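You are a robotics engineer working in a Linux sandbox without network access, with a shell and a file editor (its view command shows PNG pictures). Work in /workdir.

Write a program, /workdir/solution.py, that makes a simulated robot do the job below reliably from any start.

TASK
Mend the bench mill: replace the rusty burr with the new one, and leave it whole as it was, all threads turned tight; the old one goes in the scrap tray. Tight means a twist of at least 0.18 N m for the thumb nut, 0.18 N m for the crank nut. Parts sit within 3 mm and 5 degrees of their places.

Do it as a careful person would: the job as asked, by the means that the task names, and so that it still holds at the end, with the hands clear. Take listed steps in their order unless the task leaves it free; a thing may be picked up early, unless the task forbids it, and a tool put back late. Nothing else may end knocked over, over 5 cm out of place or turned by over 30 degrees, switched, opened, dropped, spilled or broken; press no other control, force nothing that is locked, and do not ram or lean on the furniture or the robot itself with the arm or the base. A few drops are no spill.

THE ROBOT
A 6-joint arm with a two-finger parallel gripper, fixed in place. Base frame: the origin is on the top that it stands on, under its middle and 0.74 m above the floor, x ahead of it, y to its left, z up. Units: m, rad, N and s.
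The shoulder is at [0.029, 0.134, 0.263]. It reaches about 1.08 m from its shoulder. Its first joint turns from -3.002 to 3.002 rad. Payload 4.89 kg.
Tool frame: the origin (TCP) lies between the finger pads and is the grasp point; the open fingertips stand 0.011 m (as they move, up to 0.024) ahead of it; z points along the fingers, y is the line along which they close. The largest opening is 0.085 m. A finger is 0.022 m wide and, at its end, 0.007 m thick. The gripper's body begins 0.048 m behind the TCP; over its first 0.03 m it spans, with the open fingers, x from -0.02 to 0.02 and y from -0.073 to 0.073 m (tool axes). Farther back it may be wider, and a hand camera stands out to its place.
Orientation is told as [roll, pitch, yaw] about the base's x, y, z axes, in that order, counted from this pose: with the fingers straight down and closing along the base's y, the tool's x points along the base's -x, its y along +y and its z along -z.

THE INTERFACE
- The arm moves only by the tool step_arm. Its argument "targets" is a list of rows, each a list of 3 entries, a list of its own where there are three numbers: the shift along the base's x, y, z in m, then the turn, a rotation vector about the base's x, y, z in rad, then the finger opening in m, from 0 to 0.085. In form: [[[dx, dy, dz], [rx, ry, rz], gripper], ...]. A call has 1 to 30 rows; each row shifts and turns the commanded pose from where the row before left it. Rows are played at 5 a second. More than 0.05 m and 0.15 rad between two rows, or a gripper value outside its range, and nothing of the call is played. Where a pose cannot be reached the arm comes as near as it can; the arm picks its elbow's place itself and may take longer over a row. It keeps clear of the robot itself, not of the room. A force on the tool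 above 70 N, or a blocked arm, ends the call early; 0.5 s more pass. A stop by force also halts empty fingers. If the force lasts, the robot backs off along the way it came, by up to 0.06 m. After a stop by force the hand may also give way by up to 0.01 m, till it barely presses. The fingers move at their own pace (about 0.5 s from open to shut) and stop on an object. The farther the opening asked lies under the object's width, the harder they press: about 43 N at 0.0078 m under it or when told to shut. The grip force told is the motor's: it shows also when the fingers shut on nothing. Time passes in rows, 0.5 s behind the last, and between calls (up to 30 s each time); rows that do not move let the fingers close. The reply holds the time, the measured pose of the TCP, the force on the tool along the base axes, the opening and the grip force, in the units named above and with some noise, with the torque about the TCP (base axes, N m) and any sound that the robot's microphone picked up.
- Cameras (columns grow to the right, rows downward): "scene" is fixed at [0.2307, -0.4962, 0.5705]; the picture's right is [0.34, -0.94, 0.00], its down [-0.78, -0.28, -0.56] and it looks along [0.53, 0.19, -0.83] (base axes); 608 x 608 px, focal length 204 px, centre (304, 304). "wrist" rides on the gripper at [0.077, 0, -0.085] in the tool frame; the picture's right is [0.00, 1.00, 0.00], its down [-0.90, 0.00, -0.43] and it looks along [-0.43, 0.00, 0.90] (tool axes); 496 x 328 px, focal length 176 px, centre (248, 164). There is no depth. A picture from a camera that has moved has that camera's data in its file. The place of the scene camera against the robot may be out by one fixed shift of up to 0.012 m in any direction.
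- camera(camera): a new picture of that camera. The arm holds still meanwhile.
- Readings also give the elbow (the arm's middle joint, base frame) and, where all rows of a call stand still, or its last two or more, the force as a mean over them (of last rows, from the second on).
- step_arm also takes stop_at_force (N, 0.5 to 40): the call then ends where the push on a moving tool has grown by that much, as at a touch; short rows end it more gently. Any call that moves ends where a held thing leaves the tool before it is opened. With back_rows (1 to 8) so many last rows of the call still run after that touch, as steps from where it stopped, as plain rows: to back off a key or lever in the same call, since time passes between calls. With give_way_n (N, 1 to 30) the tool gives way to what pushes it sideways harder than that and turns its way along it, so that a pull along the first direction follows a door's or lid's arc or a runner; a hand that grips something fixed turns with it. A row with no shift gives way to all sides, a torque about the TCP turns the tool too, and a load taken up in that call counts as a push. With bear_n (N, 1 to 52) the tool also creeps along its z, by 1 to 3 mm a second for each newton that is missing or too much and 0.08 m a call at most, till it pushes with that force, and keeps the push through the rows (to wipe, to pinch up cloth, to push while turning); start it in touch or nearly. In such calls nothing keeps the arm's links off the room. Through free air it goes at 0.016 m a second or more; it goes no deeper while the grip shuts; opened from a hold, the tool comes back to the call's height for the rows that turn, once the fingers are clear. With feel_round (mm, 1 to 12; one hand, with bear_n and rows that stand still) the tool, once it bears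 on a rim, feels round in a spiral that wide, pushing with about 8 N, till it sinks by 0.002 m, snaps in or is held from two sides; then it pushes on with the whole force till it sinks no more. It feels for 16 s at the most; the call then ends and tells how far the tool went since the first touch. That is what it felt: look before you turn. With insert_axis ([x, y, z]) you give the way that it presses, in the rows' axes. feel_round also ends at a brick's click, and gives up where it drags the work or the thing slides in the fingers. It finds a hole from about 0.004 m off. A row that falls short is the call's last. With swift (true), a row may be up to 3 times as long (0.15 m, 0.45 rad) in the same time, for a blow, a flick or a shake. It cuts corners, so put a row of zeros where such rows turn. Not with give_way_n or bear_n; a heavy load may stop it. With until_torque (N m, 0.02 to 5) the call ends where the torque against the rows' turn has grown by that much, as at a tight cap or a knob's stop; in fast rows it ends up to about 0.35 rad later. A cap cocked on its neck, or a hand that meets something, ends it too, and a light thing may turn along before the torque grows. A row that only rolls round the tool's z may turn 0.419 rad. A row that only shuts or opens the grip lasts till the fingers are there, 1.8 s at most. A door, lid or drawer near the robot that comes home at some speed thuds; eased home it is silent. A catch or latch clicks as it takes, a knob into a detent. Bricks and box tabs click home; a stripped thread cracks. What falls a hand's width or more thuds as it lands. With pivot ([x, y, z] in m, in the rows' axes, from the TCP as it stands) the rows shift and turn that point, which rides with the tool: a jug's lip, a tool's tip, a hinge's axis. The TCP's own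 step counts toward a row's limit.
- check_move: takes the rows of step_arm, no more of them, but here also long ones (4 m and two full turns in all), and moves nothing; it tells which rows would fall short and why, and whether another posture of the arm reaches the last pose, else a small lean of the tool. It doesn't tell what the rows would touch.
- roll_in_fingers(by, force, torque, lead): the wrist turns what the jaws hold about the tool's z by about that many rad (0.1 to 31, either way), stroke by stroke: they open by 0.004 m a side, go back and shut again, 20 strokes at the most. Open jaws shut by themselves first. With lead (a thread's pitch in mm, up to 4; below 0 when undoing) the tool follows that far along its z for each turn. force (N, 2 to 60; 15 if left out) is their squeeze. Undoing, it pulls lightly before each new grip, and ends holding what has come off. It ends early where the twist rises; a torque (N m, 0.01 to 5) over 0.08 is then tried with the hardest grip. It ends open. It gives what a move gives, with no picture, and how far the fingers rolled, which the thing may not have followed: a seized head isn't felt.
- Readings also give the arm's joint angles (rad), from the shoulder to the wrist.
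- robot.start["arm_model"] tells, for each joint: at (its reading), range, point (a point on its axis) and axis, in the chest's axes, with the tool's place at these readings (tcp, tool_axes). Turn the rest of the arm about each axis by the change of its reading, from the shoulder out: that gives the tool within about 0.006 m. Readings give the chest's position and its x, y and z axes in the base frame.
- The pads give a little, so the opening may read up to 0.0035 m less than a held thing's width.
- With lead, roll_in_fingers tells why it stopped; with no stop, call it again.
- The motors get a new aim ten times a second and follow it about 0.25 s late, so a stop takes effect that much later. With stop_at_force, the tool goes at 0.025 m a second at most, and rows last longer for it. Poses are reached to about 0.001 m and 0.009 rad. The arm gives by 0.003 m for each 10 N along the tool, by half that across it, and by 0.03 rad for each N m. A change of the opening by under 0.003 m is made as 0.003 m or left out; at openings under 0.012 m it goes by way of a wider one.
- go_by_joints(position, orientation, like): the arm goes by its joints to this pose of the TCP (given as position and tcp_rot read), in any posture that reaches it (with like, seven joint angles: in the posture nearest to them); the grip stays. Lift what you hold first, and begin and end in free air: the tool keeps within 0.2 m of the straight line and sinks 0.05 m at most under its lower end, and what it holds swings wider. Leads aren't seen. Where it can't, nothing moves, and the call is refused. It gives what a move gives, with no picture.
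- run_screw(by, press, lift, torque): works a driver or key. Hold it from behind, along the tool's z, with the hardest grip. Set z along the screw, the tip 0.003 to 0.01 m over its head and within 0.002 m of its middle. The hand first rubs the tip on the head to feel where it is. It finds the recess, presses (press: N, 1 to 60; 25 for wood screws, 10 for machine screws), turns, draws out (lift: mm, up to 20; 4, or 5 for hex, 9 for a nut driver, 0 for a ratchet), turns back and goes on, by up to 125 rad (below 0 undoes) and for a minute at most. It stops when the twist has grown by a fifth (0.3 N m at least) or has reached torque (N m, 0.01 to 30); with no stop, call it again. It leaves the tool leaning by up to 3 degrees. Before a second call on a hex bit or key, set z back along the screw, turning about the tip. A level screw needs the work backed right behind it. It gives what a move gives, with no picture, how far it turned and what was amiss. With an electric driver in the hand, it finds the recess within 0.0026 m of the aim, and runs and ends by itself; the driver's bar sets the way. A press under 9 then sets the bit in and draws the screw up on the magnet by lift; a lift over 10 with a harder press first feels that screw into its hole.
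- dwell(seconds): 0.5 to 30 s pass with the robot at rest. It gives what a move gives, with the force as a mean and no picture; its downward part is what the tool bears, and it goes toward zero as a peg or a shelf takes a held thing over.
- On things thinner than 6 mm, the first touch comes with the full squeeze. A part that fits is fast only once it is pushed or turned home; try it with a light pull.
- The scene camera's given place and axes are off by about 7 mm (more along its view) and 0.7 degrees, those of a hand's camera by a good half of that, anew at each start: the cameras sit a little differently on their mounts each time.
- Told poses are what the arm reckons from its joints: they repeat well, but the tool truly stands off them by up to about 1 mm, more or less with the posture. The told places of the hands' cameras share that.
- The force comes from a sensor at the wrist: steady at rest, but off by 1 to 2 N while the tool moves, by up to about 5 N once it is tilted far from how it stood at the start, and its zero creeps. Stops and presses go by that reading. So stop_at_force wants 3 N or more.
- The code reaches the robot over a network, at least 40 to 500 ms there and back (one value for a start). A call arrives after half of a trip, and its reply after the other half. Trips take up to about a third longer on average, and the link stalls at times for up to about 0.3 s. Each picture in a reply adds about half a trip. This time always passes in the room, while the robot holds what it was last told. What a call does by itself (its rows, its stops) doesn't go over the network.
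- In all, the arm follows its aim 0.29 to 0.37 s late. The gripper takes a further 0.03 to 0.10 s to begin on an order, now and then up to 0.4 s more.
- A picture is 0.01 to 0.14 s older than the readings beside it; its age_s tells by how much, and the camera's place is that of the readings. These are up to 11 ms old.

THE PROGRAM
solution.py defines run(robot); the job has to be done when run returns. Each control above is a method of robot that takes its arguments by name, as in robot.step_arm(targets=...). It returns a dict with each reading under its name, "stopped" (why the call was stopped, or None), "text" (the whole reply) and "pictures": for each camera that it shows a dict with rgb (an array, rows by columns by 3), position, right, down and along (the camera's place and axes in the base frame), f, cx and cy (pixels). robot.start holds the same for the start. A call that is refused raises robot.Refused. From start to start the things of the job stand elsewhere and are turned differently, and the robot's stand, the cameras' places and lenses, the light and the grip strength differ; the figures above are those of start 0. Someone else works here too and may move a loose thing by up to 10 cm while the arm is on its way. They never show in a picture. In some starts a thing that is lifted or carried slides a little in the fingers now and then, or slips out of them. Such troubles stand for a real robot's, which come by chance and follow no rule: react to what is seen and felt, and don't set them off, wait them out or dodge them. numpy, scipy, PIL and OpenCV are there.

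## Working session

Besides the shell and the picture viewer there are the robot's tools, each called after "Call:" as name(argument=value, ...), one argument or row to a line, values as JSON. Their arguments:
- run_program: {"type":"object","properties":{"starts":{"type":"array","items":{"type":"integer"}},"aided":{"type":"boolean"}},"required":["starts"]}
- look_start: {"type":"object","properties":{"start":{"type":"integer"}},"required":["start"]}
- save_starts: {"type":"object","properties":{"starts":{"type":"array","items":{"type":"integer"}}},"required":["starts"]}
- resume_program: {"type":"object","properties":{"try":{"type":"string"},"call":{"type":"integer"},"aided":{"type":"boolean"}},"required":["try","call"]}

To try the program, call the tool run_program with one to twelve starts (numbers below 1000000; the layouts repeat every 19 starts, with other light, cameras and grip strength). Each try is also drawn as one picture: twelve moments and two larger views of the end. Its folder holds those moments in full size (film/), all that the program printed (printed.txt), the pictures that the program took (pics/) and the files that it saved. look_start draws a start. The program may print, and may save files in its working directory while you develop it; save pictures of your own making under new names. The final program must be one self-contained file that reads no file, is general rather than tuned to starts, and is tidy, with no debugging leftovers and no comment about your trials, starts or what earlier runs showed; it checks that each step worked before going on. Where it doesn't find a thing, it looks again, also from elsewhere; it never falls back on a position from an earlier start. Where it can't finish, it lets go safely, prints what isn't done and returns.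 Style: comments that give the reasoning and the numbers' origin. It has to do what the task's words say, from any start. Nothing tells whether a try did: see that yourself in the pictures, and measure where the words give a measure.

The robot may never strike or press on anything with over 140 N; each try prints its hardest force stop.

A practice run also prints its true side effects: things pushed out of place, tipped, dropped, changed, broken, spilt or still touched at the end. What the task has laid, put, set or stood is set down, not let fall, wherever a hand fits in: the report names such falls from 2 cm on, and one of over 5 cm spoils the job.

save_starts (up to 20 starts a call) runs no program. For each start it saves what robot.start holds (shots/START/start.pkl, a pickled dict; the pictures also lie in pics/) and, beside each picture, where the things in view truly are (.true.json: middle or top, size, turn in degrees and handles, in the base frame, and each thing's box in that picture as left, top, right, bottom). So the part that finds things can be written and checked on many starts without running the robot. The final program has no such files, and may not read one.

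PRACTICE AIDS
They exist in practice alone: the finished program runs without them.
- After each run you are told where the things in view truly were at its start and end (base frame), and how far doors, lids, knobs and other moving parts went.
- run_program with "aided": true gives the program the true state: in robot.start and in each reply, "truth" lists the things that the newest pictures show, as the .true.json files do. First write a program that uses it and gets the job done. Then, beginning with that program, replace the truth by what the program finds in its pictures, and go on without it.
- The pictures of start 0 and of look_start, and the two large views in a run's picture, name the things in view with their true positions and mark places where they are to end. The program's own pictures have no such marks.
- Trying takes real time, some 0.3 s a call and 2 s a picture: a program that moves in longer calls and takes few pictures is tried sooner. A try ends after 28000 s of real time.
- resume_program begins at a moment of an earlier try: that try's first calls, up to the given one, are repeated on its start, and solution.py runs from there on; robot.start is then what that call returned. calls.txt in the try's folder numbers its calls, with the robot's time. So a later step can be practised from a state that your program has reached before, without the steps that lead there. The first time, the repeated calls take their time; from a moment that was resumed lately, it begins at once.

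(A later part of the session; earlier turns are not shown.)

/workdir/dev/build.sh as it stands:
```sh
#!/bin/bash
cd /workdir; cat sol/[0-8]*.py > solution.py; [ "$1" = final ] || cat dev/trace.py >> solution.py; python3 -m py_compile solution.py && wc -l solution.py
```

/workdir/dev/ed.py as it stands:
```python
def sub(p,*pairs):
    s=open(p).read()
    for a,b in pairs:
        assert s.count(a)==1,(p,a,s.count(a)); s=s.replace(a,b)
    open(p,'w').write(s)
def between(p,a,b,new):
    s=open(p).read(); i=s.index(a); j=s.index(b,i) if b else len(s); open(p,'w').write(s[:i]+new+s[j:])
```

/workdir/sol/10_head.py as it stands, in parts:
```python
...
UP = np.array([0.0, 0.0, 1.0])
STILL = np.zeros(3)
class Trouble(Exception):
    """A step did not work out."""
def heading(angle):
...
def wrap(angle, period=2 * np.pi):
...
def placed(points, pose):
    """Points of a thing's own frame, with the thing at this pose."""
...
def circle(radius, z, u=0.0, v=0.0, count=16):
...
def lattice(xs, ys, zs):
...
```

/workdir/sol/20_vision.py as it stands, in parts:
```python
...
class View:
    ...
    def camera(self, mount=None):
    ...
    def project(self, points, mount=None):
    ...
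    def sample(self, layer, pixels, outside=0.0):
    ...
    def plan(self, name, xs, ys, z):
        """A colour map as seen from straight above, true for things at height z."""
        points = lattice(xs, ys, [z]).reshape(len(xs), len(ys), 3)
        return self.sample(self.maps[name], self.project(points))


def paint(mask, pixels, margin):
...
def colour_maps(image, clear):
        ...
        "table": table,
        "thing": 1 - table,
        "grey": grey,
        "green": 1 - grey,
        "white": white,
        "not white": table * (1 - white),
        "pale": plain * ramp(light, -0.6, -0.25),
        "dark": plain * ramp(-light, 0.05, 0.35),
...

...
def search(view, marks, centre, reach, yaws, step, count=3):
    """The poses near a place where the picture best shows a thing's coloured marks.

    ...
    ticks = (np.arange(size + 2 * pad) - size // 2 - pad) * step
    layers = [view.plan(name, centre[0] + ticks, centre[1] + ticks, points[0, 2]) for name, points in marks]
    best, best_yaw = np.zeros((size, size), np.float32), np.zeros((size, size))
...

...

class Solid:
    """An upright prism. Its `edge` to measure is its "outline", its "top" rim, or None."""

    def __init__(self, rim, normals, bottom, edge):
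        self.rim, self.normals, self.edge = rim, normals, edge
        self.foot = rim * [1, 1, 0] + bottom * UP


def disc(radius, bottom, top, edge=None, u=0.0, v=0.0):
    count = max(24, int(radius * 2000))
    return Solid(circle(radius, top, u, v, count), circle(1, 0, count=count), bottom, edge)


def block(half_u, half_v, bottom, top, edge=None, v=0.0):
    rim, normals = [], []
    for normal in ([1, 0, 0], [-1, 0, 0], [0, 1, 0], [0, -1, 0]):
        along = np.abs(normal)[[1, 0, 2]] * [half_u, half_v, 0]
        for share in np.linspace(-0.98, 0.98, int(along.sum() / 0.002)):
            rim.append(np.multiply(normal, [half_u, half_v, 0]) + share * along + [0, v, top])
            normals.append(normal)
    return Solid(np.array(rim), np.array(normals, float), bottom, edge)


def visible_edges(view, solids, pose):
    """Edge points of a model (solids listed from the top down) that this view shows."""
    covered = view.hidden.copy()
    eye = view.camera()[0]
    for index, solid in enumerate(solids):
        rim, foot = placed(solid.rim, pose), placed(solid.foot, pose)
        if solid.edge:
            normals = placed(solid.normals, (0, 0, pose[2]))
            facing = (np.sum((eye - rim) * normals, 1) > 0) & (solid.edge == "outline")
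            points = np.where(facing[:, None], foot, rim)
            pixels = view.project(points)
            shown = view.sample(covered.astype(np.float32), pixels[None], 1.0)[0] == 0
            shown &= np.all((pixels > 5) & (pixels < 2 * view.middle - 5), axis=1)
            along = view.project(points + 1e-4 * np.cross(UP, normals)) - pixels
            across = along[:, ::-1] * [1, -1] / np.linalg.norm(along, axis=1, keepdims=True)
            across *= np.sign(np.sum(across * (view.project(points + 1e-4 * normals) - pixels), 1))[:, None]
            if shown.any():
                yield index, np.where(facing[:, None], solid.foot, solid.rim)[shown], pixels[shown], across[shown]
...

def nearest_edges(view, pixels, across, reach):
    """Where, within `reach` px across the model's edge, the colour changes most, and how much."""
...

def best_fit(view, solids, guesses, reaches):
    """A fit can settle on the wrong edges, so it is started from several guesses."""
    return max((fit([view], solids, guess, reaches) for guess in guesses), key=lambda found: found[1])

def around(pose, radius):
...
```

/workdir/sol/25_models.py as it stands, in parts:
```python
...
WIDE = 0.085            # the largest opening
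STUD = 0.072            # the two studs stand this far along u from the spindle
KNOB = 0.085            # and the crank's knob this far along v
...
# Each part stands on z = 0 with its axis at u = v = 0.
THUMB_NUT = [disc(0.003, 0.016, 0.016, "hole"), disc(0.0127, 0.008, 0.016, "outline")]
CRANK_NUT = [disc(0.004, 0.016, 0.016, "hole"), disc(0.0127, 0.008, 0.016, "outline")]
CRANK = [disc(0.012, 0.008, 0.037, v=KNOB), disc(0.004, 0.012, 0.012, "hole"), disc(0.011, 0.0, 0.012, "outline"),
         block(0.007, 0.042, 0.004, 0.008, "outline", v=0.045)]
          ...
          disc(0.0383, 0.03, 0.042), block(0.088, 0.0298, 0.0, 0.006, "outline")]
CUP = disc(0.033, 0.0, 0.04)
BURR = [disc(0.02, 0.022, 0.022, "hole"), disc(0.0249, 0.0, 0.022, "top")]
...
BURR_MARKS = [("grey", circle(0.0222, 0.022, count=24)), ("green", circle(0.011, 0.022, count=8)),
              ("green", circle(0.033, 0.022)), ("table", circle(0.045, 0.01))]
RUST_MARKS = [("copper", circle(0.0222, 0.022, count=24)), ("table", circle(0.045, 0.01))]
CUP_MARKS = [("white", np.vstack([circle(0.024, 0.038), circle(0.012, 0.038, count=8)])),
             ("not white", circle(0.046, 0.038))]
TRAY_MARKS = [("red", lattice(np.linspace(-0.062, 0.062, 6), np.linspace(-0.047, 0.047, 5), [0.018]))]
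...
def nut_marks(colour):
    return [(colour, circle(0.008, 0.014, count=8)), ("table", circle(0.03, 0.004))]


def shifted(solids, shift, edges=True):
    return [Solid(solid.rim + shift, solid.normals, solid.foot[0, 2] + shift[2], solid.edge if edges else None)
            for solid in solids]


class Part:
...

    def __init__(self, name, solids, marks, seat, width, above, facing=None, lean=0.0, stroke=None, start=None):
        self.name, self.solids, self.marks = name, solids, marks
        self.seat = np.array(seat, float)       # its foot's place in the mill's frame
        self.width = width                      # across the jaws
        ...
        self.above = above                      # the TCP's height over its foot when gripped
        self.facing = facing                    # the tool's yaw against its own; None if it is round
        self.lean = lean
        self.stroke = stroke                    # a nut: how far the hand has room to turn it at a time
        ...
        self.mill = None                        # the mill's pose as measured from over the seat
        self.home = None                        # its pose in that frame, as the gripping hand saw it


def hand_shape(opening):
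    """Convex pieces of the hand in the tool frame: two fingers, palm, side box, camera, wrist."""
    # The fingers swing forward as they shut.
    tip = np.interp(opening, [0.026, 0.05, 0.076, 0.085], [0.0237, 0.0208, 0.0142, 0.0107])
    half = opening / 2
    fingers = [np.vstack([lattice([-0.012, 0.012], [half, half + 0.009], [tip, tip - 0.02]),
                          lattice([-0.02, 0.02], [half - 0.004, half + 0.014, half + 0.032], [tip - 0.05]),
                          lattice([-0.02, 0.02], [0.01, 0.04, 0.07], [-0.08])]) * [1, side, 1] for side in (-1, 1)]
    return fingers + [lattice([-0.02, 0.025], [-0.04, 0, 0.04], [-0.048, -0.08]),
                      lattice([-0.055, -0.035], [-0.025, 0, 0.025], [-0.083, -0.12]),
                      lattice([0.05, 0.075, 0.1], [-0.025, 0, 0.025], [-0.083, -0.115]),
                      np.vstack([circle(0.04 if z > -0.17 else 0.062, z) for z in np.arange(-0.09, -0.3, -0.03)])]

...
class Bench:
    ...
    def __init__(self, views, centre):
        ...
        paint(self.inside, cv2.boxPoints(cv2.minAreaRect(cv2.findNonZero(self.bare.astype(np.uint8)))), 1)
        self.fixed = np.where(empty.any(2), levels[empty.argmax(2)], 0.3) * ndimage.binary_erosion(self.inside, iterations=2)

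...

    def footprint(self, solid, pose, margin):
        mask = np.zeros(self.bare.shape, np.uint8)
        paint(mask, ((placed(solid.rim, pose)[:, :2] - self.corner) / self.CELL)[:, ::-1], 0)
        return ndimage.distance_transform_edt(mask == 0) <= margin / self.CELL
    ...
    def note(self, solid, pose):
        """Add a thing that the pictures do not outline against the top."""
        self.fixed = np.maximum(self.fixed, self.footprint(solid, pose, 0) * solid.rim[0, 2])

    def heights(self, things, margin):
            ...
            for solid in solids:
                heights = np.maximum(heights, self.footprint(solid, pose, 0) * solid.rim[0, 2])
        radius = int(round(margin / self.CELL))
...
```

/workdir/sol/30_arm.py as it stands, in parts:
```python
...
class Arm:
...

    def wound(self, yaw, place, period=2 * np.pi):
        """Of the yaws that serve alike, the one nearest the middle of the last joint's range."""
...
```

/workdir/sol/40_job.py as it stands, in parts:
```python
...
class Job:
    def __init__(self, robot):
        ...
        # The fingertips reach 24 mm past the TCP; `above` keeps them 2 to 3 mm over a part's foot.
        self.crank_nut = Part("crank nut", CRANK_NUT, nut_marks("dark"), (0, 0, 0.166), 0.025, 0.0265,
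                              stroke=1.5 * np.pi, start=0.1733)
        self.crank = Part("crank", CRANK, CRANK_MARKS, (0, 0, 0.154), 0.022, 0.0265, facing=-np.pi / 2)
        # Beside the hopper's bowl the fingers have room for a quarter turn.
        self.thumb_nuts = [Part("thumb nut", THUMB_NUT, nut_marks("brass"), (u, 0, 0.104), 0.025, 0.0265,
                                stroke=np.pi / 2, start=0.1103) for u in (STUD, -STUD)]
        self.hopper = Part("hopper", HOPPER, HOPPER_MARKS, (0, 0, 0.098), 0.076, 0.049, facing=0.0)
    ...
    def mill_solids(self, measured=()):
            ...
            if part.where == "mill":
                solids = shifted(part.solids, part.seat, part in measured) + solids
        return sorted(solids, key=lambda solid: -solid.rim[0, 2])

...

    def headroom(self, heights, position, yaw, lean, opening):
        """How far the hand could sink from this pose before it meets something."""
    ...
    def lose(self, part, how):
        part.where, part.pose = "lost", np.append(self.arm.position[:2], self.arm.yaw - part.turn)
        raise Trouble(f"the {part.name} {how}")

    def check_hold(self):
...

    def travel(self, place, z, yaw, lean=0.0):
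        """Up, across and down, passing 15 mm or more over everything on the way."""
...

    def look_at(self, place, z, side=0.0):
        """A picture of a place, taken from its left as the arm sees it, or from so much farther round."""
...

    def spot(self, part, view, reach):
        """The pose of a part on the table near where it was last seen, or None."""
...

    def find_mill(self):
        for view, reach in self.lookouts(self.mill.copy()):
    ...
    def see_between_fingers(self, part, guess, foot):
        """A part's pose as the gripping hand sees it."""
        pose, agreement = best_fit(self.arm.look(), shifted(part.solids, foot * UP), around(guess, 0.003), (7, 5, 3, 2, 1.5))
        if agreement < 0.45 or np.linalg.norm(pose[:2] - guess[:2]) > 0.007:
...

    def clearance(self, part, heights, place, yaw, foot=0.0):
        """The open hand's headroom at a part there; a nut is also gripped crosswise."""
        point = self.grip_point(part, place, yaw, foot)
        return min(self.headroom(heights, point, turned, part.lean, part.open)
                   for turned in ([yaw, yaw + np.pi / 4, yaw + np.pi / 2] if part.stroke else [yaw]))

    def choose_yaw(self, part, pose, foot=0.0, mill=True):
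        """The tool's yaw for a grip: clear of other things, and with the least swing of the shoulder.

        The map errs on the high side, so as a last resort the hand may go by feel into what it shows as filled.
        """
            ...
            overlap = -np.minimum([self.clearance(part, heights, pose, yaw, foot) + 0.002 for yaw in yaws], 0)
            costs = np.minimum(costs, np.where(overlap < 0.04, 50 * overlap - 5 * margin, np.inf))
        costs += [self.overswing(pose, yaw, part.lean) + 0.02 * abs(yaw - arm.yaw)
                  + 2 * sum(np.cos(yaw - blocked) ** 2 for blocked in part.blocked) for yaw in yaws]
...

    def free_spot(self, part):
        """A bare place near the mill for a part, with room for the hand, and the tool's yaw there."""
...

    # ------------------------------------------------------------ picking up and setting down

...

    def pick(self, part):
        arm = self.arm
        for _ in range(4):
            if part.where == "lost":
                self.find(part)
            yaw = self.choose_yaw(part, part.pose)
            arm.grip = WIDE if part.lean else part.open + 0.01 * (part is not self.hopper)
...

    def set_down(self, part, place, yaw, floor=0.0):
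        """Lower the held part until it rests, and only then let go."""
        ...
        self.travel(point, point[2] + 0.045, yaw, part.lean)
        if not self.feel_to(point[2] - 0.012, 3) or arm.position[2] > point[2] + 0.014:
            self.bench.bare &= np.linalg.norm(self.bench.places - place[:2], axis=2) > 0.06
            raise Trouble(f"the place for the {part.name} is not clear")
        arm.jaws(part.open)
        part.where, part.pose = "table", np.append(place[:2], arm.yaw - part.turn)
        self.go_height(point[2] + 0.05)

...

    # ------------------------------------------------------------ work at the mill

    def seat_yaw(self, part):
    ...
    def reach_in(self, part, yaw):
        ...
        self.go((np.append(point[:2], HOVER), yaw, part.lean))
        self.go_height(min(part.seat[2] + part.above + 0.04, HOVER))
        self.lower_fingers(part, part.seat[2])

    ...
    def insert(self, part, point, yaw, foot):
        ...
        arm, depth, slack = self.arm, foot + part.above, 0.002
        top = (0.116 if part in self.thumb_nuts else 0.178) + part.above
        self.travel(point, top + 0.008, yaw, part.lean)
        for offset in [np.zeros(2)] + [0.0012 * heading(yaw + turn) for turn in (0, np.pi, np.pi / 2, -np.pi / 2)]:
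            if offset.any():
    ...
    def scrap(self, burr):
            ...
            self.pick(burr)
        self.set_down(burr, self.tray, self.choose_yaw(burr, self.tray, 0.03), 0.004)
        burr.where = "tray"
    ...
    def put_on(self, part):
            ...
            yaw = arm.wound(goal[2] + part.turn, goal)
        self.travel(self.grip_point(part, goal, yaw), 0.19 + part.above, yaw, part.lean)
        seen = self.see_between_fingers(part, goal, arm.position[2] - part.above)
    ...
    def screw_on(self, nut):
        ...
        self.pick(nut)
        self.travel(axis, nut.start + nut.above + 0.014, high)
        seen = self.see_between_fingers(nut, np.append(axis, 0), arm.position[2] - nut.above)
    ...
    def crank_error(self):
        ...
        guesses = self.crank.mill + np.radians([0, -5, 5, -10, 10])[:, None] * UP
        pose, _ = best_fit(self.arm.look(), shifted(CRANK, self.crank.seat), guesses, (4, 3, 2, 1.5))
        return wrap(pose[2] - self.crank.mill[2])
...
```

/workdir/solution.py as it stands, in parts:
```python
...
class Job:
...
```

View /tmp/m.png

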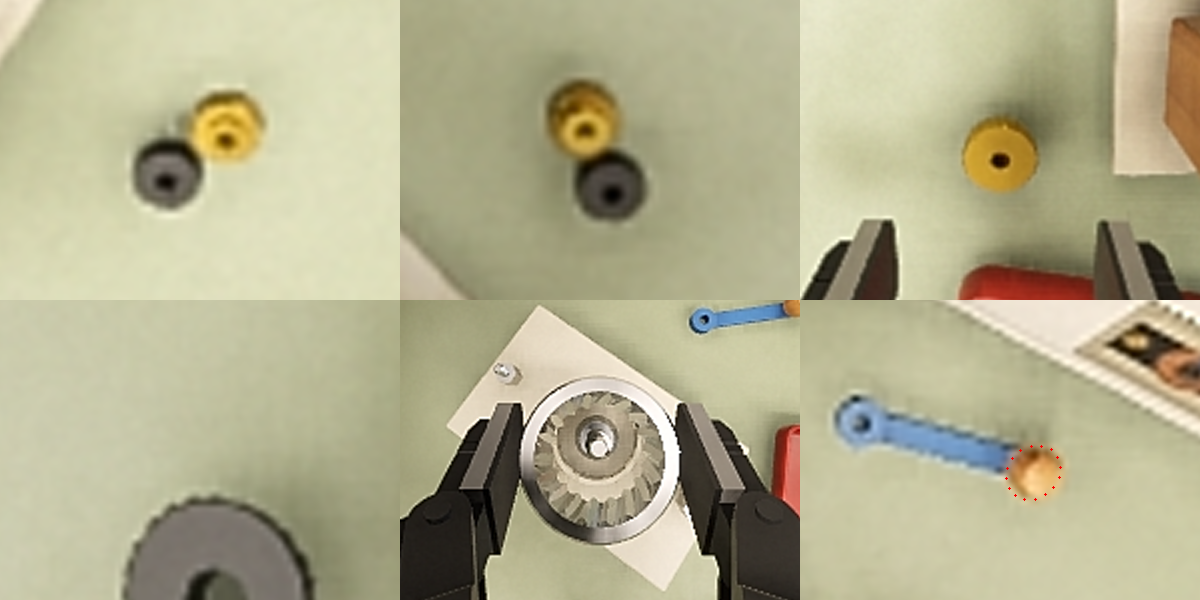

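```bash
cd /workdir; cp -r sol sol_v1; python3 - <<'P'
exec(open('dev/ed.py').read())
V,M,A,J='sol/20_vision.py','sol/25_models.py','sol/30_arm.py','sol/40_job.py'
sub(V,
('''        points = lattice(xs, ys, [z]).reshape(len(xs), len(ys), 3)
        return self.sample(self.maps[name], self.project(points))
''','''        points = lattice(xs, ys, [z]).reshape(len(xs), len(ys), 3)
        layer = self.sample(self.maps[name.removeprefix("not ")], self.project(points))
        return 1 - layer if name.startswith("not ") else layer
'''),
('''        "thing": 1 - table,
''',''),
('''        "not white": table * (1 - white),
''','''        "clean table": table * (1 - white),
'''),
('centre[1] + ticks, points[0, 2]) for','centre[1] + ticks, points[:, 2].mean()) for'),
('''def best_fit(view, solids, guesses, reaches):''','''def best_fit(views, solids, guesses, reaches):'''),
('fit([view], solids, guess, reaches) for','fit(views, solids, guess, reaches) for'))
between(V,'class Solid:','def nearest_edges','''class Solid:
    """A prism from `foot` to `rim`. The `edge` to measure is its "outline", "top" rim, a "hole" or None."""

    def __init__(self, rim, foot, normals, edge, axis=UP):
        self.rim, self.foot, self.normals, self.edge, self.axis = rim, foot, normals, edge, axis
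        self.corners = np.vstack([rim, foot])
        self.top = self.corners[:, 2].max()

    def moved(self, shift, turn=Rotation.identity(), measured=True):
        return Solid(turn.apply(self.rim) + shift, turn.apply(self.foot) + shift, turn.apply(self.normals),
                     self.edge if measured else None, turn.apply(self.axis))

    def covers(self, point):
        return np.all(np.sum((point[:2] - self.rim[:, :2]) * self.normals[:, :2], 1) <= 0)


def disc(radius, bottom, top, edge=None, u=0.0, v=0.0):
    count = max(24, int(radius * 2000))
    return Solid(circle(radius, top, u, v, count), circle(radius, bottom, u, v, count), circle(1, 0, count=count), edge)


def block(half_u, half_v, bottom, top, edge=None, v=0.0):
    outline, normals = [], []
    for normal in ([1, 0, 0], [-1, 0, 0], [0, 1, 0], [0, -1, 0]):
        along = np.abs(normal)[[1, 0, 2]] * [half_u, half_v, 0]
        for share in np.linspace(-0.98, 0.98, int(along.sum() / 0.002)):
            outline.append(np.multiply(normal, [half_u, half_v, 0]) + share * along + [0, v, 0])
            normals.append(normal)
    return Solid(outline + top * UP, outline + bottom * UP, np.array(normals, float), edge)


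def visible_edges(view, solids, pose):
    """Edge points of a model (solids listed from its top down) that this view shows."""
    covered = view.hidden.copy()
    eye, axis = view.camera()[0], placed(solids[0].axis, (0, 0, pose[2]))
    order = 1 if (eye - placed(solids[0].rim[0], pose)) @ axis > 0 else -1      # a tipped thing may show its underside
    for index, solid in list(enumerate(solids))[::order]:
        if solid.edge:
            near, far = (solid.rim, solid.foot)[::order]
            normals = placed(solid.normals, (0, 0, pose[2]))
            facing = (np.sum((eye - placed(near, pose)) * normals, 1) > 0) & (solid.edge == "outline")
            model = np.where(facing[:, None], far, near)
            points = placed(model, pose)
            pixels = view.project(points)
            shown = view.sample(covered.astype(np.float32), pixels[None], 1.0)[0] == 0
            shown &= np.all((pixels > 5) & (pixels < 2 * view.middle - 5), axis=1)
            along = view.project(points + 1e-4 * np.cross(axis, normals)) - pixels
            across = along[:, ::-1] * [1, -1] / (np.linalg.norm(along, axis=1, keepdims=True) + 1e-9)
            across *= np.sign(np.sum(across * (view.project(points + 1e-4 * normals) - pixels), 1))[:, None]
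            if shown.any():
                yield index, model[shown], pixels[shown], across[shown]
        if solid.edge != "hole":
            paint(covered, view.project(placed(solid.corners, pose)), 2)


''')
sub(M,
('''THUMB_NUT = [disc(0.003, 0.016, 0.016, "hole"), disc(0.0127, 0.008, 0.016, "outline")]
CRANK_NUT = [disc(0.004, 0.016, 0.016, "hole"), disc(0.0127, 0.008, 0.016, "outline")]
''','''THUMB_NUT, CRANK_NUT = ([disc(bore, 0.016, 0.016, "hole"), disc(0.0127, 0.008, 0.016, "outline"),
                         disc(0.008, 0.0, 0.008, "outline"), disc(bore, 0.0, 0.0, "hole")] for bore in (0.003, 0.004))
'''),
('("table", circle(0.045, 0.01))]\nCUP','("not copper", circle(0.033, 0.022)), ("not copper", circle(0.004, 0.01))]\nCUP') if False else ('("not white", circle(0.046','("clean table", circle(0.046'),
('''    return [(colour, circle(0.008, 0.014, count=8)), ("table", circle(0.03, 0.004))]
''','''    return [(colour, circle(0.008, 0.012, count=8)), ("not " + colour, circle(0.022, 0.01))]
'''),
('''def shifted(solids, shift, edges=True):
    return [Solid(solid.rim + shift, solid.normals, solid.foot[0, 2] + shift[2], solid.edge if edges else None)
            for solid in solids]
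''','''def raised(solids, z):
    return [solid.moved(z * UP) for solid in solids]
'''),
('''facing=None, lean=0.0, stroke=None, start=None):
        self.name, self.solids, self.marks = name, solids, marks
''','''facing=None, lean=0.0, stroke=None, start=None,
                 tilts=(), handle=None):
        self.name = name
        self.upright = solids, marks, facing    # facing: the tool's yaw against its own; None if it is round
        self.tilts = np.radians([0, *tilts])    # the ways in which it can come to rest, tipped about v
        self.handle = handle                    # the point to grip it by when it lies tipped
        self.lie(0.0)
'''),
('''        self.facing = facing                    # the tool's yaw against its own; None if it is round
''',''),
('''as the gripping hand saw it

''','''as the gripping hand saw it

    def lie(self, tilt):
        """Model the part as tipped so far. Its origin is then on the floor under its handle."""
        self.tilt, (self.solids, self.marks, self.facing) = tilt, self.upright
        if tilt:
            turn = Rotation.from_rotvec([0, tilt, 0])
            handle = turn.apply(self.handle)
            shift = -np.append(handle[:2], min(turn.apply(solid.corners)[:, 2].min() for solid in self.solids))
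            self.solids, self.handle_height = [solid.moved(shift, turn) for solid in self.solids], handle[2] + shift[2]
            if self.facing is not None:         # a nut's marks are those of a blob, which suits any tilt
                self.marks = [(colour, turn.apply(points) + shift) for colour, points in self.marks]
            self.facing = None if tilt > 3 else 0.0

'''),
('placed(solid.rim, pose)[:, :2] - self.corner','placed(solid.corners, pose)[:, :2] - self.corner'),
('''self.fixed, self.footprint(solid, pose, 0) * solid.rim[0, 2])''','''self.fixed, self.footprint(solid, pose, 0) * solid.top)'''),
('''heights, self.footprint(solid, pose, 0) * solid.rim[0, 2])''','''heights, self.footprint(solid, pose, 0) * solid.top)'''))
sub(A,
('''    def wound(self''','''    def wrist_underside(self, position, yaw, lean):
        """Points under the two wrist joints, which lie 0.1 nearer the base and come low as the tool leans."""
        back, left = attitude(yaw, lean).apply(UP), np.append(heading(self.swing(position, yaw, lean) + np.pi / 2), 0)
        inward = np.cross(back, left)
        joint = position + WRIST * back + 0.1 * inward / np.linalg.norm(inward)
        return np.vstack([joint - shift * left + circle(0.06, -0.06) for shift in (0, 0.067, 0.134)])

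    def wound(self'''))
sub(J,
('''        self.crank_nut = Part("crank nut", CRANK_NUT, nut_marks("dark"), (0, 0, 0.166), 0.025, 0.0265,
                              stroke=1.5 * np.pi, start=0.1733)
        self.crank = Part("crank", CRANK, CRANK_MARKS, (0, 0, 0.154), 0.022, 0.0265, facing=-np.pi / 2)
''','''        # A nut can rest on its head's and neck's edges, on its head's side, or upside down.
        nut = dict(width=0.025, above=0.0265, tilts=(63, 90, 180), handle=(0, 0, 0.012))
        self.crank_nut = Part("crank nut", CRANK_NUT, nut_marks("dark"), (0, 0, 0.166), stroke=1.5 * np.pi,
                              start=0.1733, **nut)
        self.crank = Part("crank", CRANK, CRANK_MARKS, (0, 0, 0.154), 0.023, 0.0265, facing=-np.pi / 2,
                          tilts=(86, -86), handle=(0, KNOB, 0.023))
'''),
('''(u, 0, 0.104), 0.025, 0.0265,
                                stroke=np.pi / 2, start=0.1103) for u''','''(u, 0, 0.104), stroke=np.pi / 2,
                                start=0.1103, **nut) for u'''),
('solids = shifted(part.solids, part.seat, part in measured) + solids','solids = [solid.moved(part.seat, measured=part in measured) for solid in part.solids] + solids'),
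('-solid.rim[0, 2])','-solid.top)'),
('''    def headroom(self''','''    def floor_at(self, place):
        """The height of what a thing at this place would lie on."""
        tops = [solid.top for solid in self.mill_solids() if solid.covers(relative(place, self.mill))]
        return max(tops, default=TRAY.top * TRAY.covers(relative(place, self.tray)))

    def headroom(self'''),
('''        part.where, part.pose = "lost", np.append(self.arm.position[:2], self.arm.yaw - part.turn)
''','''        part.where, part.pose = "lost", np.append(self.arm.position[:2], self.arm.yaw - part.turn)
        part.lie(0.0)
'''),
('best_fit(self.arm.look(), shifted(part.solids, foot * UP), around(guess, 0.003), (7, 5, 3, 2, 1.5))','best_fit([self.arm.look()], raised(part.solids, foot), around(guess, 0.003), (7, 5, 3, 2, 1.5))'),
('best_fit(self.arm.look(), shifted(CRANK, self.crank.seat), guesses','best_fit([self.arm.look()], raised(CRANK, self.crank.seat[2]), guesses'),
('''        self.go_height(min(part.seat[2] + part.above + 0.04, HOVER))
''',''),
('''        top = (0.116 if part in self.thumb_nuts else 0.178) + part.above
        self.travel(point, top + 0.008, yaw, part.lean)
''','''        self.travel(point, arm.aim[2], yaw, part.lean)
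'''),
('self.travel(self.grip_point(part, goal, yaw), 0.19 + part.above, yaw, part.lean)','self.travel(self.grip_point(part, goal, yaw), 0.195 + part.above, yaw, part.lean)'),
('self.travel(axis, nut.start + nut.above + 0.014, high)','self.travel(axis, nut.start + nut.above + 0.022, high)'),
('''        if not self.feel_to(point[2] - 0.012, 3) or arm.position[2] > point[2] + 0.014:
''','''        # A part may have slid in the fingers by up to the pads' overlap with it.
        if not self.feel_to(floor, 3) or arm.position[2] > point[2] + 0.018:
'''),
('''        part.where, part.pose = "table", np.append(place[:2], arm.yaw - part.turn)
''','''        part.where, part.pose = "lost" if part.tilt else "table", np.append(place[:2], arm.yaw - part.turn)
'''),
('''self.choose_yaw(burr, self.tray, 0.03), 0.004)''','''self.choose_yaw(burr, self.tray, 0.03), TRAY.top)'''),
('''        if part.where == "lost":
            self.find(part)
        elif''','''        if part.where == "lost":
            self.retrieve(part)
        elif'''))
sub(M,('CUP = disc','TRAY = block(0.067, 0.052, 0.0, 0.004)      # its floor\nCUP = disc'))
between(J,'    def travel(self','    def look_at','''    def clear_level(self, start, end):
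        """The TCP's height that passes 15 mm over everything between two (x, y, yaw, lean)."""
        if not self.bench:
            return 0.0
        heights, part, level = self.heights(0.02), self.held(), 0.0
        for x, y, yaw, lean in np.linspace(start, end, 30):
            level = max(level, -self.headroom(heights, np.array([x, y, 0]), yaw, lean, WIDE))
            for solid in part.solids if part else ():
                under = heights[self.bench.cells(placed(solid.corners, (x, y, yaw - part.turn)))]
                level = max(level, under.max() + part.above)
        return level + 0.015

    def travel(self, place, z, yaw, lean=0.0):
        """Up, across and down."""
        arm = self.arm
        level = max(z, arm.aim[2], self.clear_level((*arm.aim[:2], arm.yaw, arm.lean), (*place[:2], yaw, lean)))
        stations = [(np.append(arm.aim[:2], level), arm.yaw, arm.lean), (np.append(place[:2], level), yaw, lean),
                    (np.append(place[:2], z), yaw, lean)]
        # The arm lags its aim, so a station is repeated to keep it from cutting that corner.
        self.go(*[station for station in stations for _ in range(2)])

''')
between(J,'    def spot(self','    def find_mill','''    def sightings(self, part, view, near, reach, level):
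        """Scores and poses where a picture has the colours of a part lying at that level, its twin aside."""
        yaws = [0] if part.upright[2] is None else np.radians(np.arange(0, 360, 5))
        twins = [other for other in self.parts if other.name == part.name and other.where == "table" and other is not part]
        marks = [(colour, points + level * UP) for colour, points in part.marks]
        return [(score, pose) for score, pose in search(view, marks, near, reach, yaws, 0.002)
                if score > 0.65 and abs(self.floor_at(pose) - level) < 0.012
                and all(np.linalg.norm(pose[:2] - twin.pose[:2]) > 0.015 for twin in twins)]

    def spot(self, part, view):
        """The pose of a part that stands upright on the table near where it was last seen, or None."""
        for _, pose in self.sightings(part, view, part.pose, 0.15, 0.0):
            pose, agreement = best_fit([view], part.solids, around(pose, 0.003), (4, 3, 2, 1.5))
            if agreement > 0.72:
                return pose
        return None

    def examine(self, part, place, floor):
        """Look at a place from three sides. True if the part is there; its pose and tilt are then set."""
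        arm, views = self.arm, []
        yaws = arm.swing(place) + np.radians([-120, 0, 120])
        z = max(floor + 0.08, self.clear_level((*place[:2], yaws[0], 0), (*place[:2], yaws[-1], 0)))
        if not arm.reaches(np.append(place[:2], z), yaws[1], 0.0):
            return False
        for yaw in yaws:
            self.travel(place, z, yaw)
            views.append(arm.look())
        results = [(0.6, 0.0, None)]
        for tilt in part.tilts:
            part.lie(tilt)
            reach = 0.02 + (KNOB if part is self.crank else 0)
            found = [found for view in views for found in self.sightings(part, view, place, reach, floor)]
            if found:
                guesses = around(max(found, key=lambda sighting: sighting[0])[1], 0.003)
                if part.stroke and part.facing is not None:     # a blob does not tell which way the nut points
                    guesses = [guess + turn * UP for guess in guesses[::2] for turn in np.radians(np.arange(0, 360, 30))]
                pose, agreement = best_fit(views, raised(part.solids, floor), guesses, (5, 3, 2, 1.5))
                results.append((agreement, tilt, pose))
        _, tilt, pose = max(results, key=lambda result: result[0])
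        part.lie(tilt)
        if pose is not None:
            part.pose = pose
        return pose is not None

    def find(self, part):
        """Find a stray part on the table, the mill's deck or the hopper's plate. Gives its floor's height."""
        tried = []
        for view, reach in self.lookouts(part.pose.copy()):
            found = []
            for tilt in part.tilts if part is self.crank else [0.0]:
                part.lie(tilt)
                found += self.sightings(part, view, part.pose, reach, 0.0)
                for level in (BODY[0].top, self.thumb_nuts[0].seat[2]):
                    found += self.sightings(part, view, self.mill, 0.1, level)
            part.lie(0.0)
            for _, place in sorted(found, key=lambda sighting: -sighting[0])[:3]:
                if self.bench.is_open(place) and all(np.linalg.norm(place[:2] - old[:2]) > 0.015 for old in tried):
                    tried.append(place)
                    if self.examine(part, place, self.floor_at(place)):
                        return self.floor_at(place)
        if part.mill is not None and np.linalg.norm(part.pose[:2] - placed(part.seat, self.mill)[:2]) < 0.015:
            part.where = "mill"
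            raise Trouble(f"the {part.name} lies nowhere loose, so it has dropped onto its post")
        raise Trouble(f"the {part.name} is nowhere to be seen")

''')
sub(M,('''    def footprint(self''','''    def is_open(self, place):
        """Whether a place is on the table and not under something tall."""
        return self.inside[self.cells(place)] and self.fixed[self.cells(place)] < 0.05

    def footprint(self'''),
('''        self.fixed = np.where(''','''        self.to_edge = ndimage.distance_transform_edt(self.inside) * self.CELL
        self.fixed = np.where('''))
between(J,'    def clearance(self','    def choose_yaw','''    def clearance(self, part, heights, place, yaw, foot=0.0):
        """The open hand's headroom at a part there."""
        return self.headroom(heights, self.grip_point(part, place, yaw, foot), yaw, part.lean, part.open)

    def cramped(self, part, heights, place, yaw):
        """Whether this is a nut that leaves the fingers no room to turn and grip it crosswise."""
        return bool(part.stroke) and min(self.clearance(part, heights, place, yaw + turn)
                                         for turn in (np.pi / 4, np.pi / 2)) < -0.008

''')
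sub(J,
('''            costs = np.minimum(costs, np.where(overlap < 0.04, 50 * overlap - 5 * margin, np.inf))
''','''            cramped = np.array([self.cramped(part, heights, pose, yaw) for yaw in yaws])
            costs = np.minimum(costs, np.where(overlap < 0.04, 50 * overlap + 0.5 * cramped - 5 * margin, np.inf))
'''))
between(J,'    def free_spot','    # ------------------------------------------------------------ picking up','''    def tipping_poses(self, part, pose):
        """Two tool poses, to grip a tipped part and to set it down up to a quarter turn nearer upright, or None.

        The hand leans by 50 degrees to one side and 40 to the other, where its camera comes near the table.
        """
        arm, heights, height = self.arm, self.heights(0.01), part.handle_height
        turn = min(abs(part.tilt), np.pi / 2)
        leans = 0.55 * turn, -0.45 * turn
        # The fingertips end just past the handle, shifted so that their lower corner clears the table.
        past = height / 4
        corner = height - past * np.cos(leans[0]) - 0.011 * np.sin(leans[0])
        offset = [min(corner - 0.0015, 0) / np.sin(leans[0]), 0, TIP - past]
        turns = np.radians(np.arange(0, 360, 30)) if part.facing is None else [np.pi * (part.tilt < 0)]
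        yaws = [arm.wound(pose[2] + turn, pose) for turn in turns]
        for yaw in sorted(yaws, key=lambda yaw: max(self.overswing(pose, yaw, lean) for lean in leans)):
            poses = [(np.append(pose[:2], z) + attitude(yaw, lean).apply(offset), yaw, lean)
                     for z, lean in zip((height, max(height, 0.013)), leans)]
            wrists = np.vstack([arm.wrist_underside(*end) for end in poses])
            if (np.all(wrists[:, 2] > heights[self.bench.cells(wrists)])
                    and all(self.headroom(heights, *end, part.open) > -0.004 and arm.reaches(*end) for end in poses)):
                return poses
        return None

    def free_spot(self, part):
        """A bare place nearby for the held part, with room to take it up again, and the tool's yaw there."""
        arm, bench = self.arm, self.bench
        heights = self.heights(0.02)
        room = ndimage.distance_transform_edt(bench.bare & (heights == 0)) * bench.CELL
        places = bench.places[::2, ::2][room[::2, ::2] > 0.03]
        if self.new_burr.where == "table":      # the leaning hand needs more room round that
            places = places[np.linalg.norm(places - self.new_burr.pose[:2], axis=1) > 0.14]
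        # Near the table's edge, a part that slips would be lost.
        cost = (np.linalg.norm(places - arm.aim[:2], axis=1) + 2 * self.overswing(places)
                + 2 * np.maximum(0.14 - bench.to_edge[bench.cells(places)], 0))
        corners = np.vstack([solid.corners for solid in part.solids])
        for place in places[np.argsort(cost)]:
            yaws = arm.swing(place) + np.radians(np.arange(-120, 61 if part.stroke and not part.tilt else 121, 30))
            for yaw in sorted(yaws, key=lambda yaw: abs(yaw - arm.yaw) + 9 * self.overswing(place, yaw, part.lean)):
                pose = np.append(place, yaw - part.turn)
                if (room[bench.cells(placed(corners, pose))].min() > 0.015
                        and self.clearance(part, heights, place, yaw) > -0.008 and not self.cramped(part, heights, place, yaw)
                        and (not part.tilt or self.tipping_poses(part, pose))
                        and arm.reaches(self.grip_point(part, place, yaw), yaw, part.lean)):
                    return place, yaw
        raise Trouble(f"there is no room to put the {part.name} down")

''')
between(J,'    def pick(self','    def set_down','''    def take(self, part, yaw, floor=0.0):
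        """Grip a part that lies at its known pose."""
        self.arm.grip = part.open
        point = self.grip_point(part, part.pose, yaw, floor)
        self.travel(point, point[2] + 0.05, yaw, part.lean)
        part.blocked.append(yaw)
        self.lower_fingers(part, floor)
        part.blocked.clear()
        self.grasp(part)
        part.where, part.turn = "hand", self.arm.yaw - part.pose[2]

    def pick(self, part):
        """Take up a part from the table, after a close look at where it is now."""
        arm = self.arm
        for _ in range(4):
            if part.where == "lost":
                self.retrieve(part)
            yaw = self.choose_yaw(part, part.pose)
            arm.grip = WIDE if part.lean else min(part.open + 0.01, WIDE)
            self.travel(self.grip_point(part, part.pose, yaw), part.above + 0.06, yaw, part.lean)
            pose = self.spot(part, arm.look())
            if pose is None:
                part.where = "lost"
                continue
            moved, part.pose = np.linalg.norm(pose[:2] - part.pose[:2]), pose
            if part.facing is not None:
                change = wrap(pose[2] + part.facing - yaw, np.pi)
                moved, yaw = max(moved, 0.05 * abs(change)), yaw + change
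            if moved < 0.008:
                break
        else:
            raise Trouble(f"the {part.name} does not stay in its place")
        self.take(part, yaw)
        if self.cramped(part, self.heights(0.0), pose, yaw):
            raise Trouble(f"the {part.name} has to be moved into the open first")
        if part.stroke:     # flat pads centre a thing one way only, so a nut is gripped crosswise too
            arm.play([(STILL, STILL, part.open)] + arm.roll(np.pi / 2, part.open))
            self.grasp(part)

''')
sub(J,('''    # ------------------------------------------------------------ work at the mill
''','''    def tip_over(self, part, first, last):
        """Grip a tipped part with the hand leaning one way, and set it down leaning the other."""
        arm, lift = self.arm, 0.04 * UP
        arm.grip = part.open
        self.travel(first[0], first[0][2] + lift[2], *first[1:])
        self.feel_to(first[0][2])
        self.grasp(part)
        self.go((first[0] + lift, *first[1:]), (last[0] + lift, *last[1:]))
        self.feel_to(0.01, 3)
        arm.jaws(part.open)
        self.go_height(arm.aim[2] + lift[2])

    def retrieve(self, part):
        """Get a stray part to stand upright on the table."""
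        for _ in range(8):
            floor = self.find(part)
            if not part.tilt and not floor:
                part.where = "table"
                return
            poses = None if floor else self.tipping_poses(part, part.pose)
            if poses:
                self.tip_over(part, *poses)
            else:
                self.take(part, self.choose_yaw(part, part.pose, floor), floor)
                self.park(part)
        raise Trouble(f"the {part.name} does not stay upright")

    # ------------------------------------------------------------ work at the mill
'''))
sub(M,('''STUD = 0.072 ''','''TIP = 0.0237            # from the TCP to the ends of fingers shut on a nut
STUD = 0.072 '''),('[0.0237, 0.0208','[TIP, 0.0208'))
P
grep -n "shifted\|\.rim\[0" sol/*.py; dev/build.sh final
```

```text
sol/20_vision.py:155:    order = 1 if (eye - placed(solids[0].rim[0], pose)) @ axis > 0 else -1      # a tipped thing may show its underside
sol/40_job.py:357:        # The fingertips end just past the handle, shifted so that their lower corner clears the table.
1349 solution.py
```

```bash
cd /workdir; cat > dev/exp.py <<'P'

# ---- development only: drop parts at a slant and retrieve them
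_cam=_Spy.__getattr__
def _truth(s,name):
    t=s.arm.robot.r.camera(camera='wrist').get('truth') or []; t=t['things'] if isinstance(t,dict) else t
    return [(o['centre'],o['yaw'],o['tilt']) for o in t if o['name']==name and o['centre'][2]<0.3]
_NAMES={'crank':'mill crank','hopper':'copper hopper'}
_ex=Job.examine
def _examine(s,part,place,floor):
    _J['fits']=[]; ok=_ex(s,part,place,floor)
    _w('@@ examine #%d'%s.arm.robot.n,part.name,'floor',floor,ok,'tilt %d'%np.degrees(part.tilt),(part.pose*[1e3,1e3,57.3]).round(1),_J['fits'],'truth',_truth(s,_NAMES.get(part.name,part.name)))
    return ok
Job.examine=_examine
_bf=best_fit
def best_fit(views,solids,guesses,reaches):
    global fit
    keep,fit=fit,_fit
    r=_bf(views,solids,guesses,reaches); fit=keep; _J.setdefault('fits',[]).append(round(r[1],2)); _w('   best_fit',_stack(),(r[0]*[1e3,1e3,57.3]).round(1),round(r[1],2)); return r
def _throw(s,part,z,lean,place=None):
    s.persist(s.pick,part) if part.where!='hand' else None
    if place is None: place=s.arm.aim[:2].copy()
    s.travel(place,z,s.arm.wound(s.arm.swing(place)+1.57,place),lean); _w('@@ throw',part.name,z,lean)
    s.arm.jaws(0.05); s.arm.jaws(0.05)
    try: s.lose(part,'thrown')
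    except Trouble: pass
    s.go_height(max(s.arm.aim[2],0.25)); s.persist(s.take_off,part)
def _pick(s,part):
    if part.where!='table': s.retrieve(part)
    s.pick(part)
def run(robot):
    s=Job(_Spy(robot)); s.persist(s.survey)
    for part,throws in zip(s.stack,_THROWS):
        s.persist(s.take_off,part)
        for z,lean,at in throws:
            try: _throw(s,part,z,lean,None if at is None else placed(np.array(at),s.mill))
            except Trouble as t:
                _w('@@ FAILED',t); break
P
dev/build.sh; cat dev/exp.py >> solution.py; echo '_THROWS=[[(0.06,0.9,None),(0.14,0.6,None),(0.2,0.7,None)],[(0.1,0.9,None),(0.12,-0.5,None)],[(0.06,0.9,None),(0.14,0.6,None),(0.2,0.7,None),(0.145,0,(0.055,0.02))]]' >> solution.py; sed -i 's/s.persist(s.pick,part) if/s.persist(s.pick,part) if/' solution.py; python3 -m py_compile solution.py
```

```text
1399 solution.py
```

Call:
run_program(
  starts=[100,101],
  aided=true,
)

```text
start 100: the program ran to its end; ended at 2062 s after 1088 calls; force stops 0; side effects: burr top on the floor; picture: runs/026_start100/film.png
truly, at the start (base frame, m): bench mill middle [0.481, -0.373, 0.089], turned 24.0 degrees; grinding cone middle [0.481, -0.373, 0.086], turned 24.0 degrees; burr middle [0.175, -0.312, 0.011], turned -39.0 degrees; copper hopper middle [0.481, -0.373, 0.123], turned 24.0 degrees; mill crank middle [0.464, -0.334, 0.173], turned 114.0 degrees; thumb nut middle [0.415, -0.402, 0.112], turned 24.0 degrees; thumb nut middle [0.547, -0.344, 0.112], turned 24.0 degrees; crank nut middle [0.481, -0.373, 0.174], turned 24.0 degrees; burr scrap top [0.702, -0.38, 0.004], turned 0.0 degrees
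truly, at the end (base frame, m): bench mill middle [0.481, -0.372, 0.089], turned 24.0 degrees; grinding cone middle [0.481, -0.372, 0.086], turned 24.0 degrees; burr middle [0.175, -0.312, 0.011], turned -39.0 degrees; copper hopper middle [0.481, -0.372, 0.123], turned 24.0 degrees; mill crank middle [0.17, -0.398, 0.008], turned 39.0 degrees; thumb nut middle [0.415, -0.402, 0.112], turned 24.0 degrees; thumb nut middle [0.573, -0.289, 0.012], turned -124.0 degrees; burr scrap top [0.702, -0.38, 0.004], turned 0.0 degrees; white grounds cup middle [0.587, -0.595, 0.019], turned -14.0 degrees
Trouble: the crank nut is nowhere to be seen.
Trouble: the arm did not get to where it was sent.
Trouble: the arm did not get to where it was sent.
Trouble: the arm did not get to where it was sent.
Trouble: the arm did not get to where it was sent.
Trouble: the arm did not get to where it was sent.
Trouble: the arm did not get to where it was sent.
Trouble: the arm did not get to where it was sent.
Trouble: the crank is nowhere to be seen.
Trouble: the crank is nowhere to be seen.
Trouble: the crank is nowhere to be seen.
Trouble: the crank is nowhere to be seen.
Trouble: the crank is nowhere to be seen.
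Trouble: the crank is nowhere to be seen.
Trouble: the crank is nowhere to be seen.
Trouble: the crank is nowhere to be seen.
Trouble: the hand has no room at the thumb nut.
Trouble: the hand has no room at the thumb nut.
Trouble: the hand has no room at the thumb nut.
Trouble: the fingers met something on the way down to the thumb nut.
Trouble: the fingers met something on the way down to the thumb nut.
Trouble: the fingers met something on the way down to the thumb nut.
Trouble: the fingers met something on the way down to the thumb nut.
Trouble: the fingers met something on the way down to the thumb nut.
Trouble: the fingers met something on the way down to the thumb nut.
Trouble: the fingers met something on the way down to the thumb nut.

start 101: the program ran to its end; ended at 4635 s after 2496 calls; force stops 0; side effects: none; picture: runs/026_start101/film.png
truly, at the start (base frame, m): bench mill middle [0.498, -0.336, 0.089], turned -24.0 degrees; grinding cone middle [0.498, -0.336, 0.086], turned -24.0 degrees; burr middle [0.371, -0.507, 0.011], turned -25.0 degrees; copper hopper middle [0.498, -0.336, 0.123], turned -24.0 degrees; mill crank middle [0.515, -0.297, 0.172], turned 66.0 degrees; thumb nut middle [0.432, -0.307, 0.112], turned -24.0 degrees; thumb nut middle [0.564, -0.365, 0.112], turned -24.0 degrees; crank nut middle [0.498, -0.336, 0.174], turned -24.0 degrees; rusty burr middle [0.498, -0.336, 0.087], turned -24.0 degrees; burr scrap top [0.752, -0.33, 0.004], turned 0.0 degrees; leaflet middle [0.726, -0.003, 0.133], turned -2.0 degrees
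truly, at the end (base frame, m): 
Trouble: the crank nut does not stay upright.
Trouble: the crank nut does not stay upright.
Trouble: the crank nut does not stay upright.
Trouble: the crank nut does not stay upright.
Trouble: the crank nut does not stay upright.
Trouble: the hand has no room at the crank nut.
Trouble: the hand has no room at the crank nut.
Trouble: the hand has no room at the crank nut.
Trouble: the hand has no room at the crank nut.
Trouble: the hand has no room at the crank nut.
Trouble: the hand has no room at the crank nut.
Trouble: the hand has no room at the crank nut.
Trouble: the hand has no room at the crank nut.
Trouble: the hand has no room at the crank nut.
Trouble: the crank is nowhere to be seen.
Trouble: the crank is nowhere to be seen.
Trouble: the crank is nowhere to be seen.
Trouble: the crank is nowhere to be seen.
Trouble: the thumb nut is nowhere to be seen.
Trouble: the arm did not get to where it was sent.
Trouble: the arm did not get to where it was sent.
Trouble: the arm did not get to where it was sent.
Trouble: the arm did not get to where it was sent.
Trouble: the arm did not get to where it was sent.
Trouble: the arm did not get to where it was sent.
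Trouble: the arm did not get to where it was sent.
```

```bash
cd /workdir; for r in 026_start100 026_start101; do echo $r; grep -n "@@" runs/$r/trace.txt | sed -e 's/  */ /g' -e 's/, /,/g' -e 's/@@ //' -e 's/examine //' | cut -c1-160 | awk '{k=$3$4$7$9; if (k==p) n++; else n=0; p=k; if (n<2) print}' | head -42; done
```

```text
026_start100
90:throw crank nut 0.06 0.9
123:#71 crank nut floor 0.0 True tilt 180 [ 463.4 -560.3 0. ] [0.54,0.49,0.5,0.63] truth [([0.464,-0.56,0.008],92.0,180)]
158:#290 crank nut floor 0.0 True tilt 180 [ 481.2 -614.1 0. ] [0.53,0.47,0.47,0.61] truth [([0.481,-0.614,0.008],92.0,180)]
242:throw crank nut 0.14 0.6
275:#349 crank nut floor 0.10400000000000001 False tilt 0 [ 480.8 -614.1 29.9] [0.23,0.3,0.44,0.21] truth [([-0.087,-0.316,-0.732],78.0,0)]
295:#357 crank nut floor 0.076 False tilt 0 [ 480.8 -614.1 29.9] [] truth [([-0.087,-0.316,-0.732],78.0,0)]
362:FAILED eight tries at a step failed
385:throw crank 0.1 0.9
443:#428 crank floor 0.0 False tilt 0 [ 380.6 -273.9 120.9] [0.35,0.42,0.36] truth [([0.169,-0.398,0.008],39.0,159)]
463:#436 crank floor 0.0 False tilt 0 [ 380.6 -273.9 120.9] [0.33,0.44,0.25] truth [([0.169,-0.398,0.008],39.0,159)]
1392:FAILED eight tries at a step failed
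1474:throw thumb nut 0.06 0.9
1507:#812 thumb nut floor 0.0 True tilt 63 [ 571.6 -289.8 15.8] [0.63,0.64,0.61,0.5] truth [([0.415,-0.402,0.112],24.0,0),([0.573,-0.289,0.012],-124.0,153)]
1540:#825 thumb nut floor 0.0 True tilt 63 [ 571.8 -291. 82.3] [0.61,0.64,0.62,0.51] truth [([0.415,-0.402,0.112],24.0,0),([0.573,-0.289,0.012],-124.0,153)]
2056:FAILED eight tries at a step failed
026_start101
91:throw crank nut 0.06 0.9
124:#72 crank nut floor 0.0 True tilt 90 [ 423.4 -226.5 300.2] [0.56,0.57,0.6,0.4] truth [([0.422,-0.224,0.012],-161.0,151)]
159:#92 crank nut floor 0.0 True tilt 180 [ 358.6 -195.3 0. ] [0.56,0.49,0.49,0.62] truth [([0.359,-0.195,0.008],138.0,180)]
1846:throw crank nut 0.14 0.6
1879:#1515 crank nut floor 0.01 False tilt 0 [ 398.3 -156.3 30. ] [0.25,0.35,0.48,0.28] truth [([0.216,-0.23,0.011],-24.0,52)]
1903:#1523 crank nut floor 0.01 False tilt 0 [ 398.3 -156.3 30. ] [0.42,0.5,0.58,0.34] truth [([0.216,-0.23,0.011],-24.0,52)]
2669:FAILED eight tries at a step failed
2693:throw crank 0.1 0.9
2728:#1833 crank floor 0.0 True tilt 0 [ 531.5 -181.8 95.3] [0.89,0.31,0.33] truth [([0.49,-0.184,0.019],-176.0,0)]
2738:throw crank 0.12 -0.5
2773:#1852 crank floor 0.0 True tilt -86 [ 543. -209. 137.6] [0.43,0.25,0.67] truth [([0.57,-0.175,0.012],-130.0,86)]
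2810:#1875 crank floor 0.0 False tilt 0 [ 597.5 -156.9 -0.2] [0.35,0.18,0.48] truth [([0.599,-0.197,0.012],92.0,86)]
2830:#1883 crank floor 0.0 False tilt 0 [ 597.5 -156.9 -0.2] [0.42,0.17,0.56] truth [([0.599,-0.197,0.012],92.0,86)]
3316:#2032 crank floor 0.0 True tilt -86 [ 597.3 -154.4 -1.1] [0.39,0.17,0.63] truth [([0.599,-0.197,0.012],92.0,86)]
3354:#2051 crank floor 0.0 True tilt 0 [ 593.8 -238.9 -0.9] [0.92,0.36,0.35] truth [([0.594,-0.196,0.019],90.0,0)]
3436:throw thumb nut 0.06 0.9
3469:#2141 thumb nut floor 0.0 True tilt 63 [ 629.2 -444.2 37.5] [0.65,0.72,0.65,0.44] truth [([0.432,-0.307,0.112],-24.0,0),([0.627,-0.445,0.011],-34.0,52)]
3505:#2160 thumb nut floor 0.0 True tilt 0 [ 632.9 -442.4 0. ] [0.97,0.59,0.52,0.49] truth [([0.432,-0.307,0.112],-24.0,0),([0.633,-0.442,0.008],-29.0,0)]
3517:throw thumb nut 0.14 0.6
3550:#2181 thumb nut floor 0.0 True tilt 180 [ 655.9 -481.5 0. ] [0.67,0.56,0.6,0.69] truth [([0.432,-0.307,0.112],-24.0,0),([0.656,-0.481,0.008],143.0,180)]
3598:FAILED eight tries at a step failed
```

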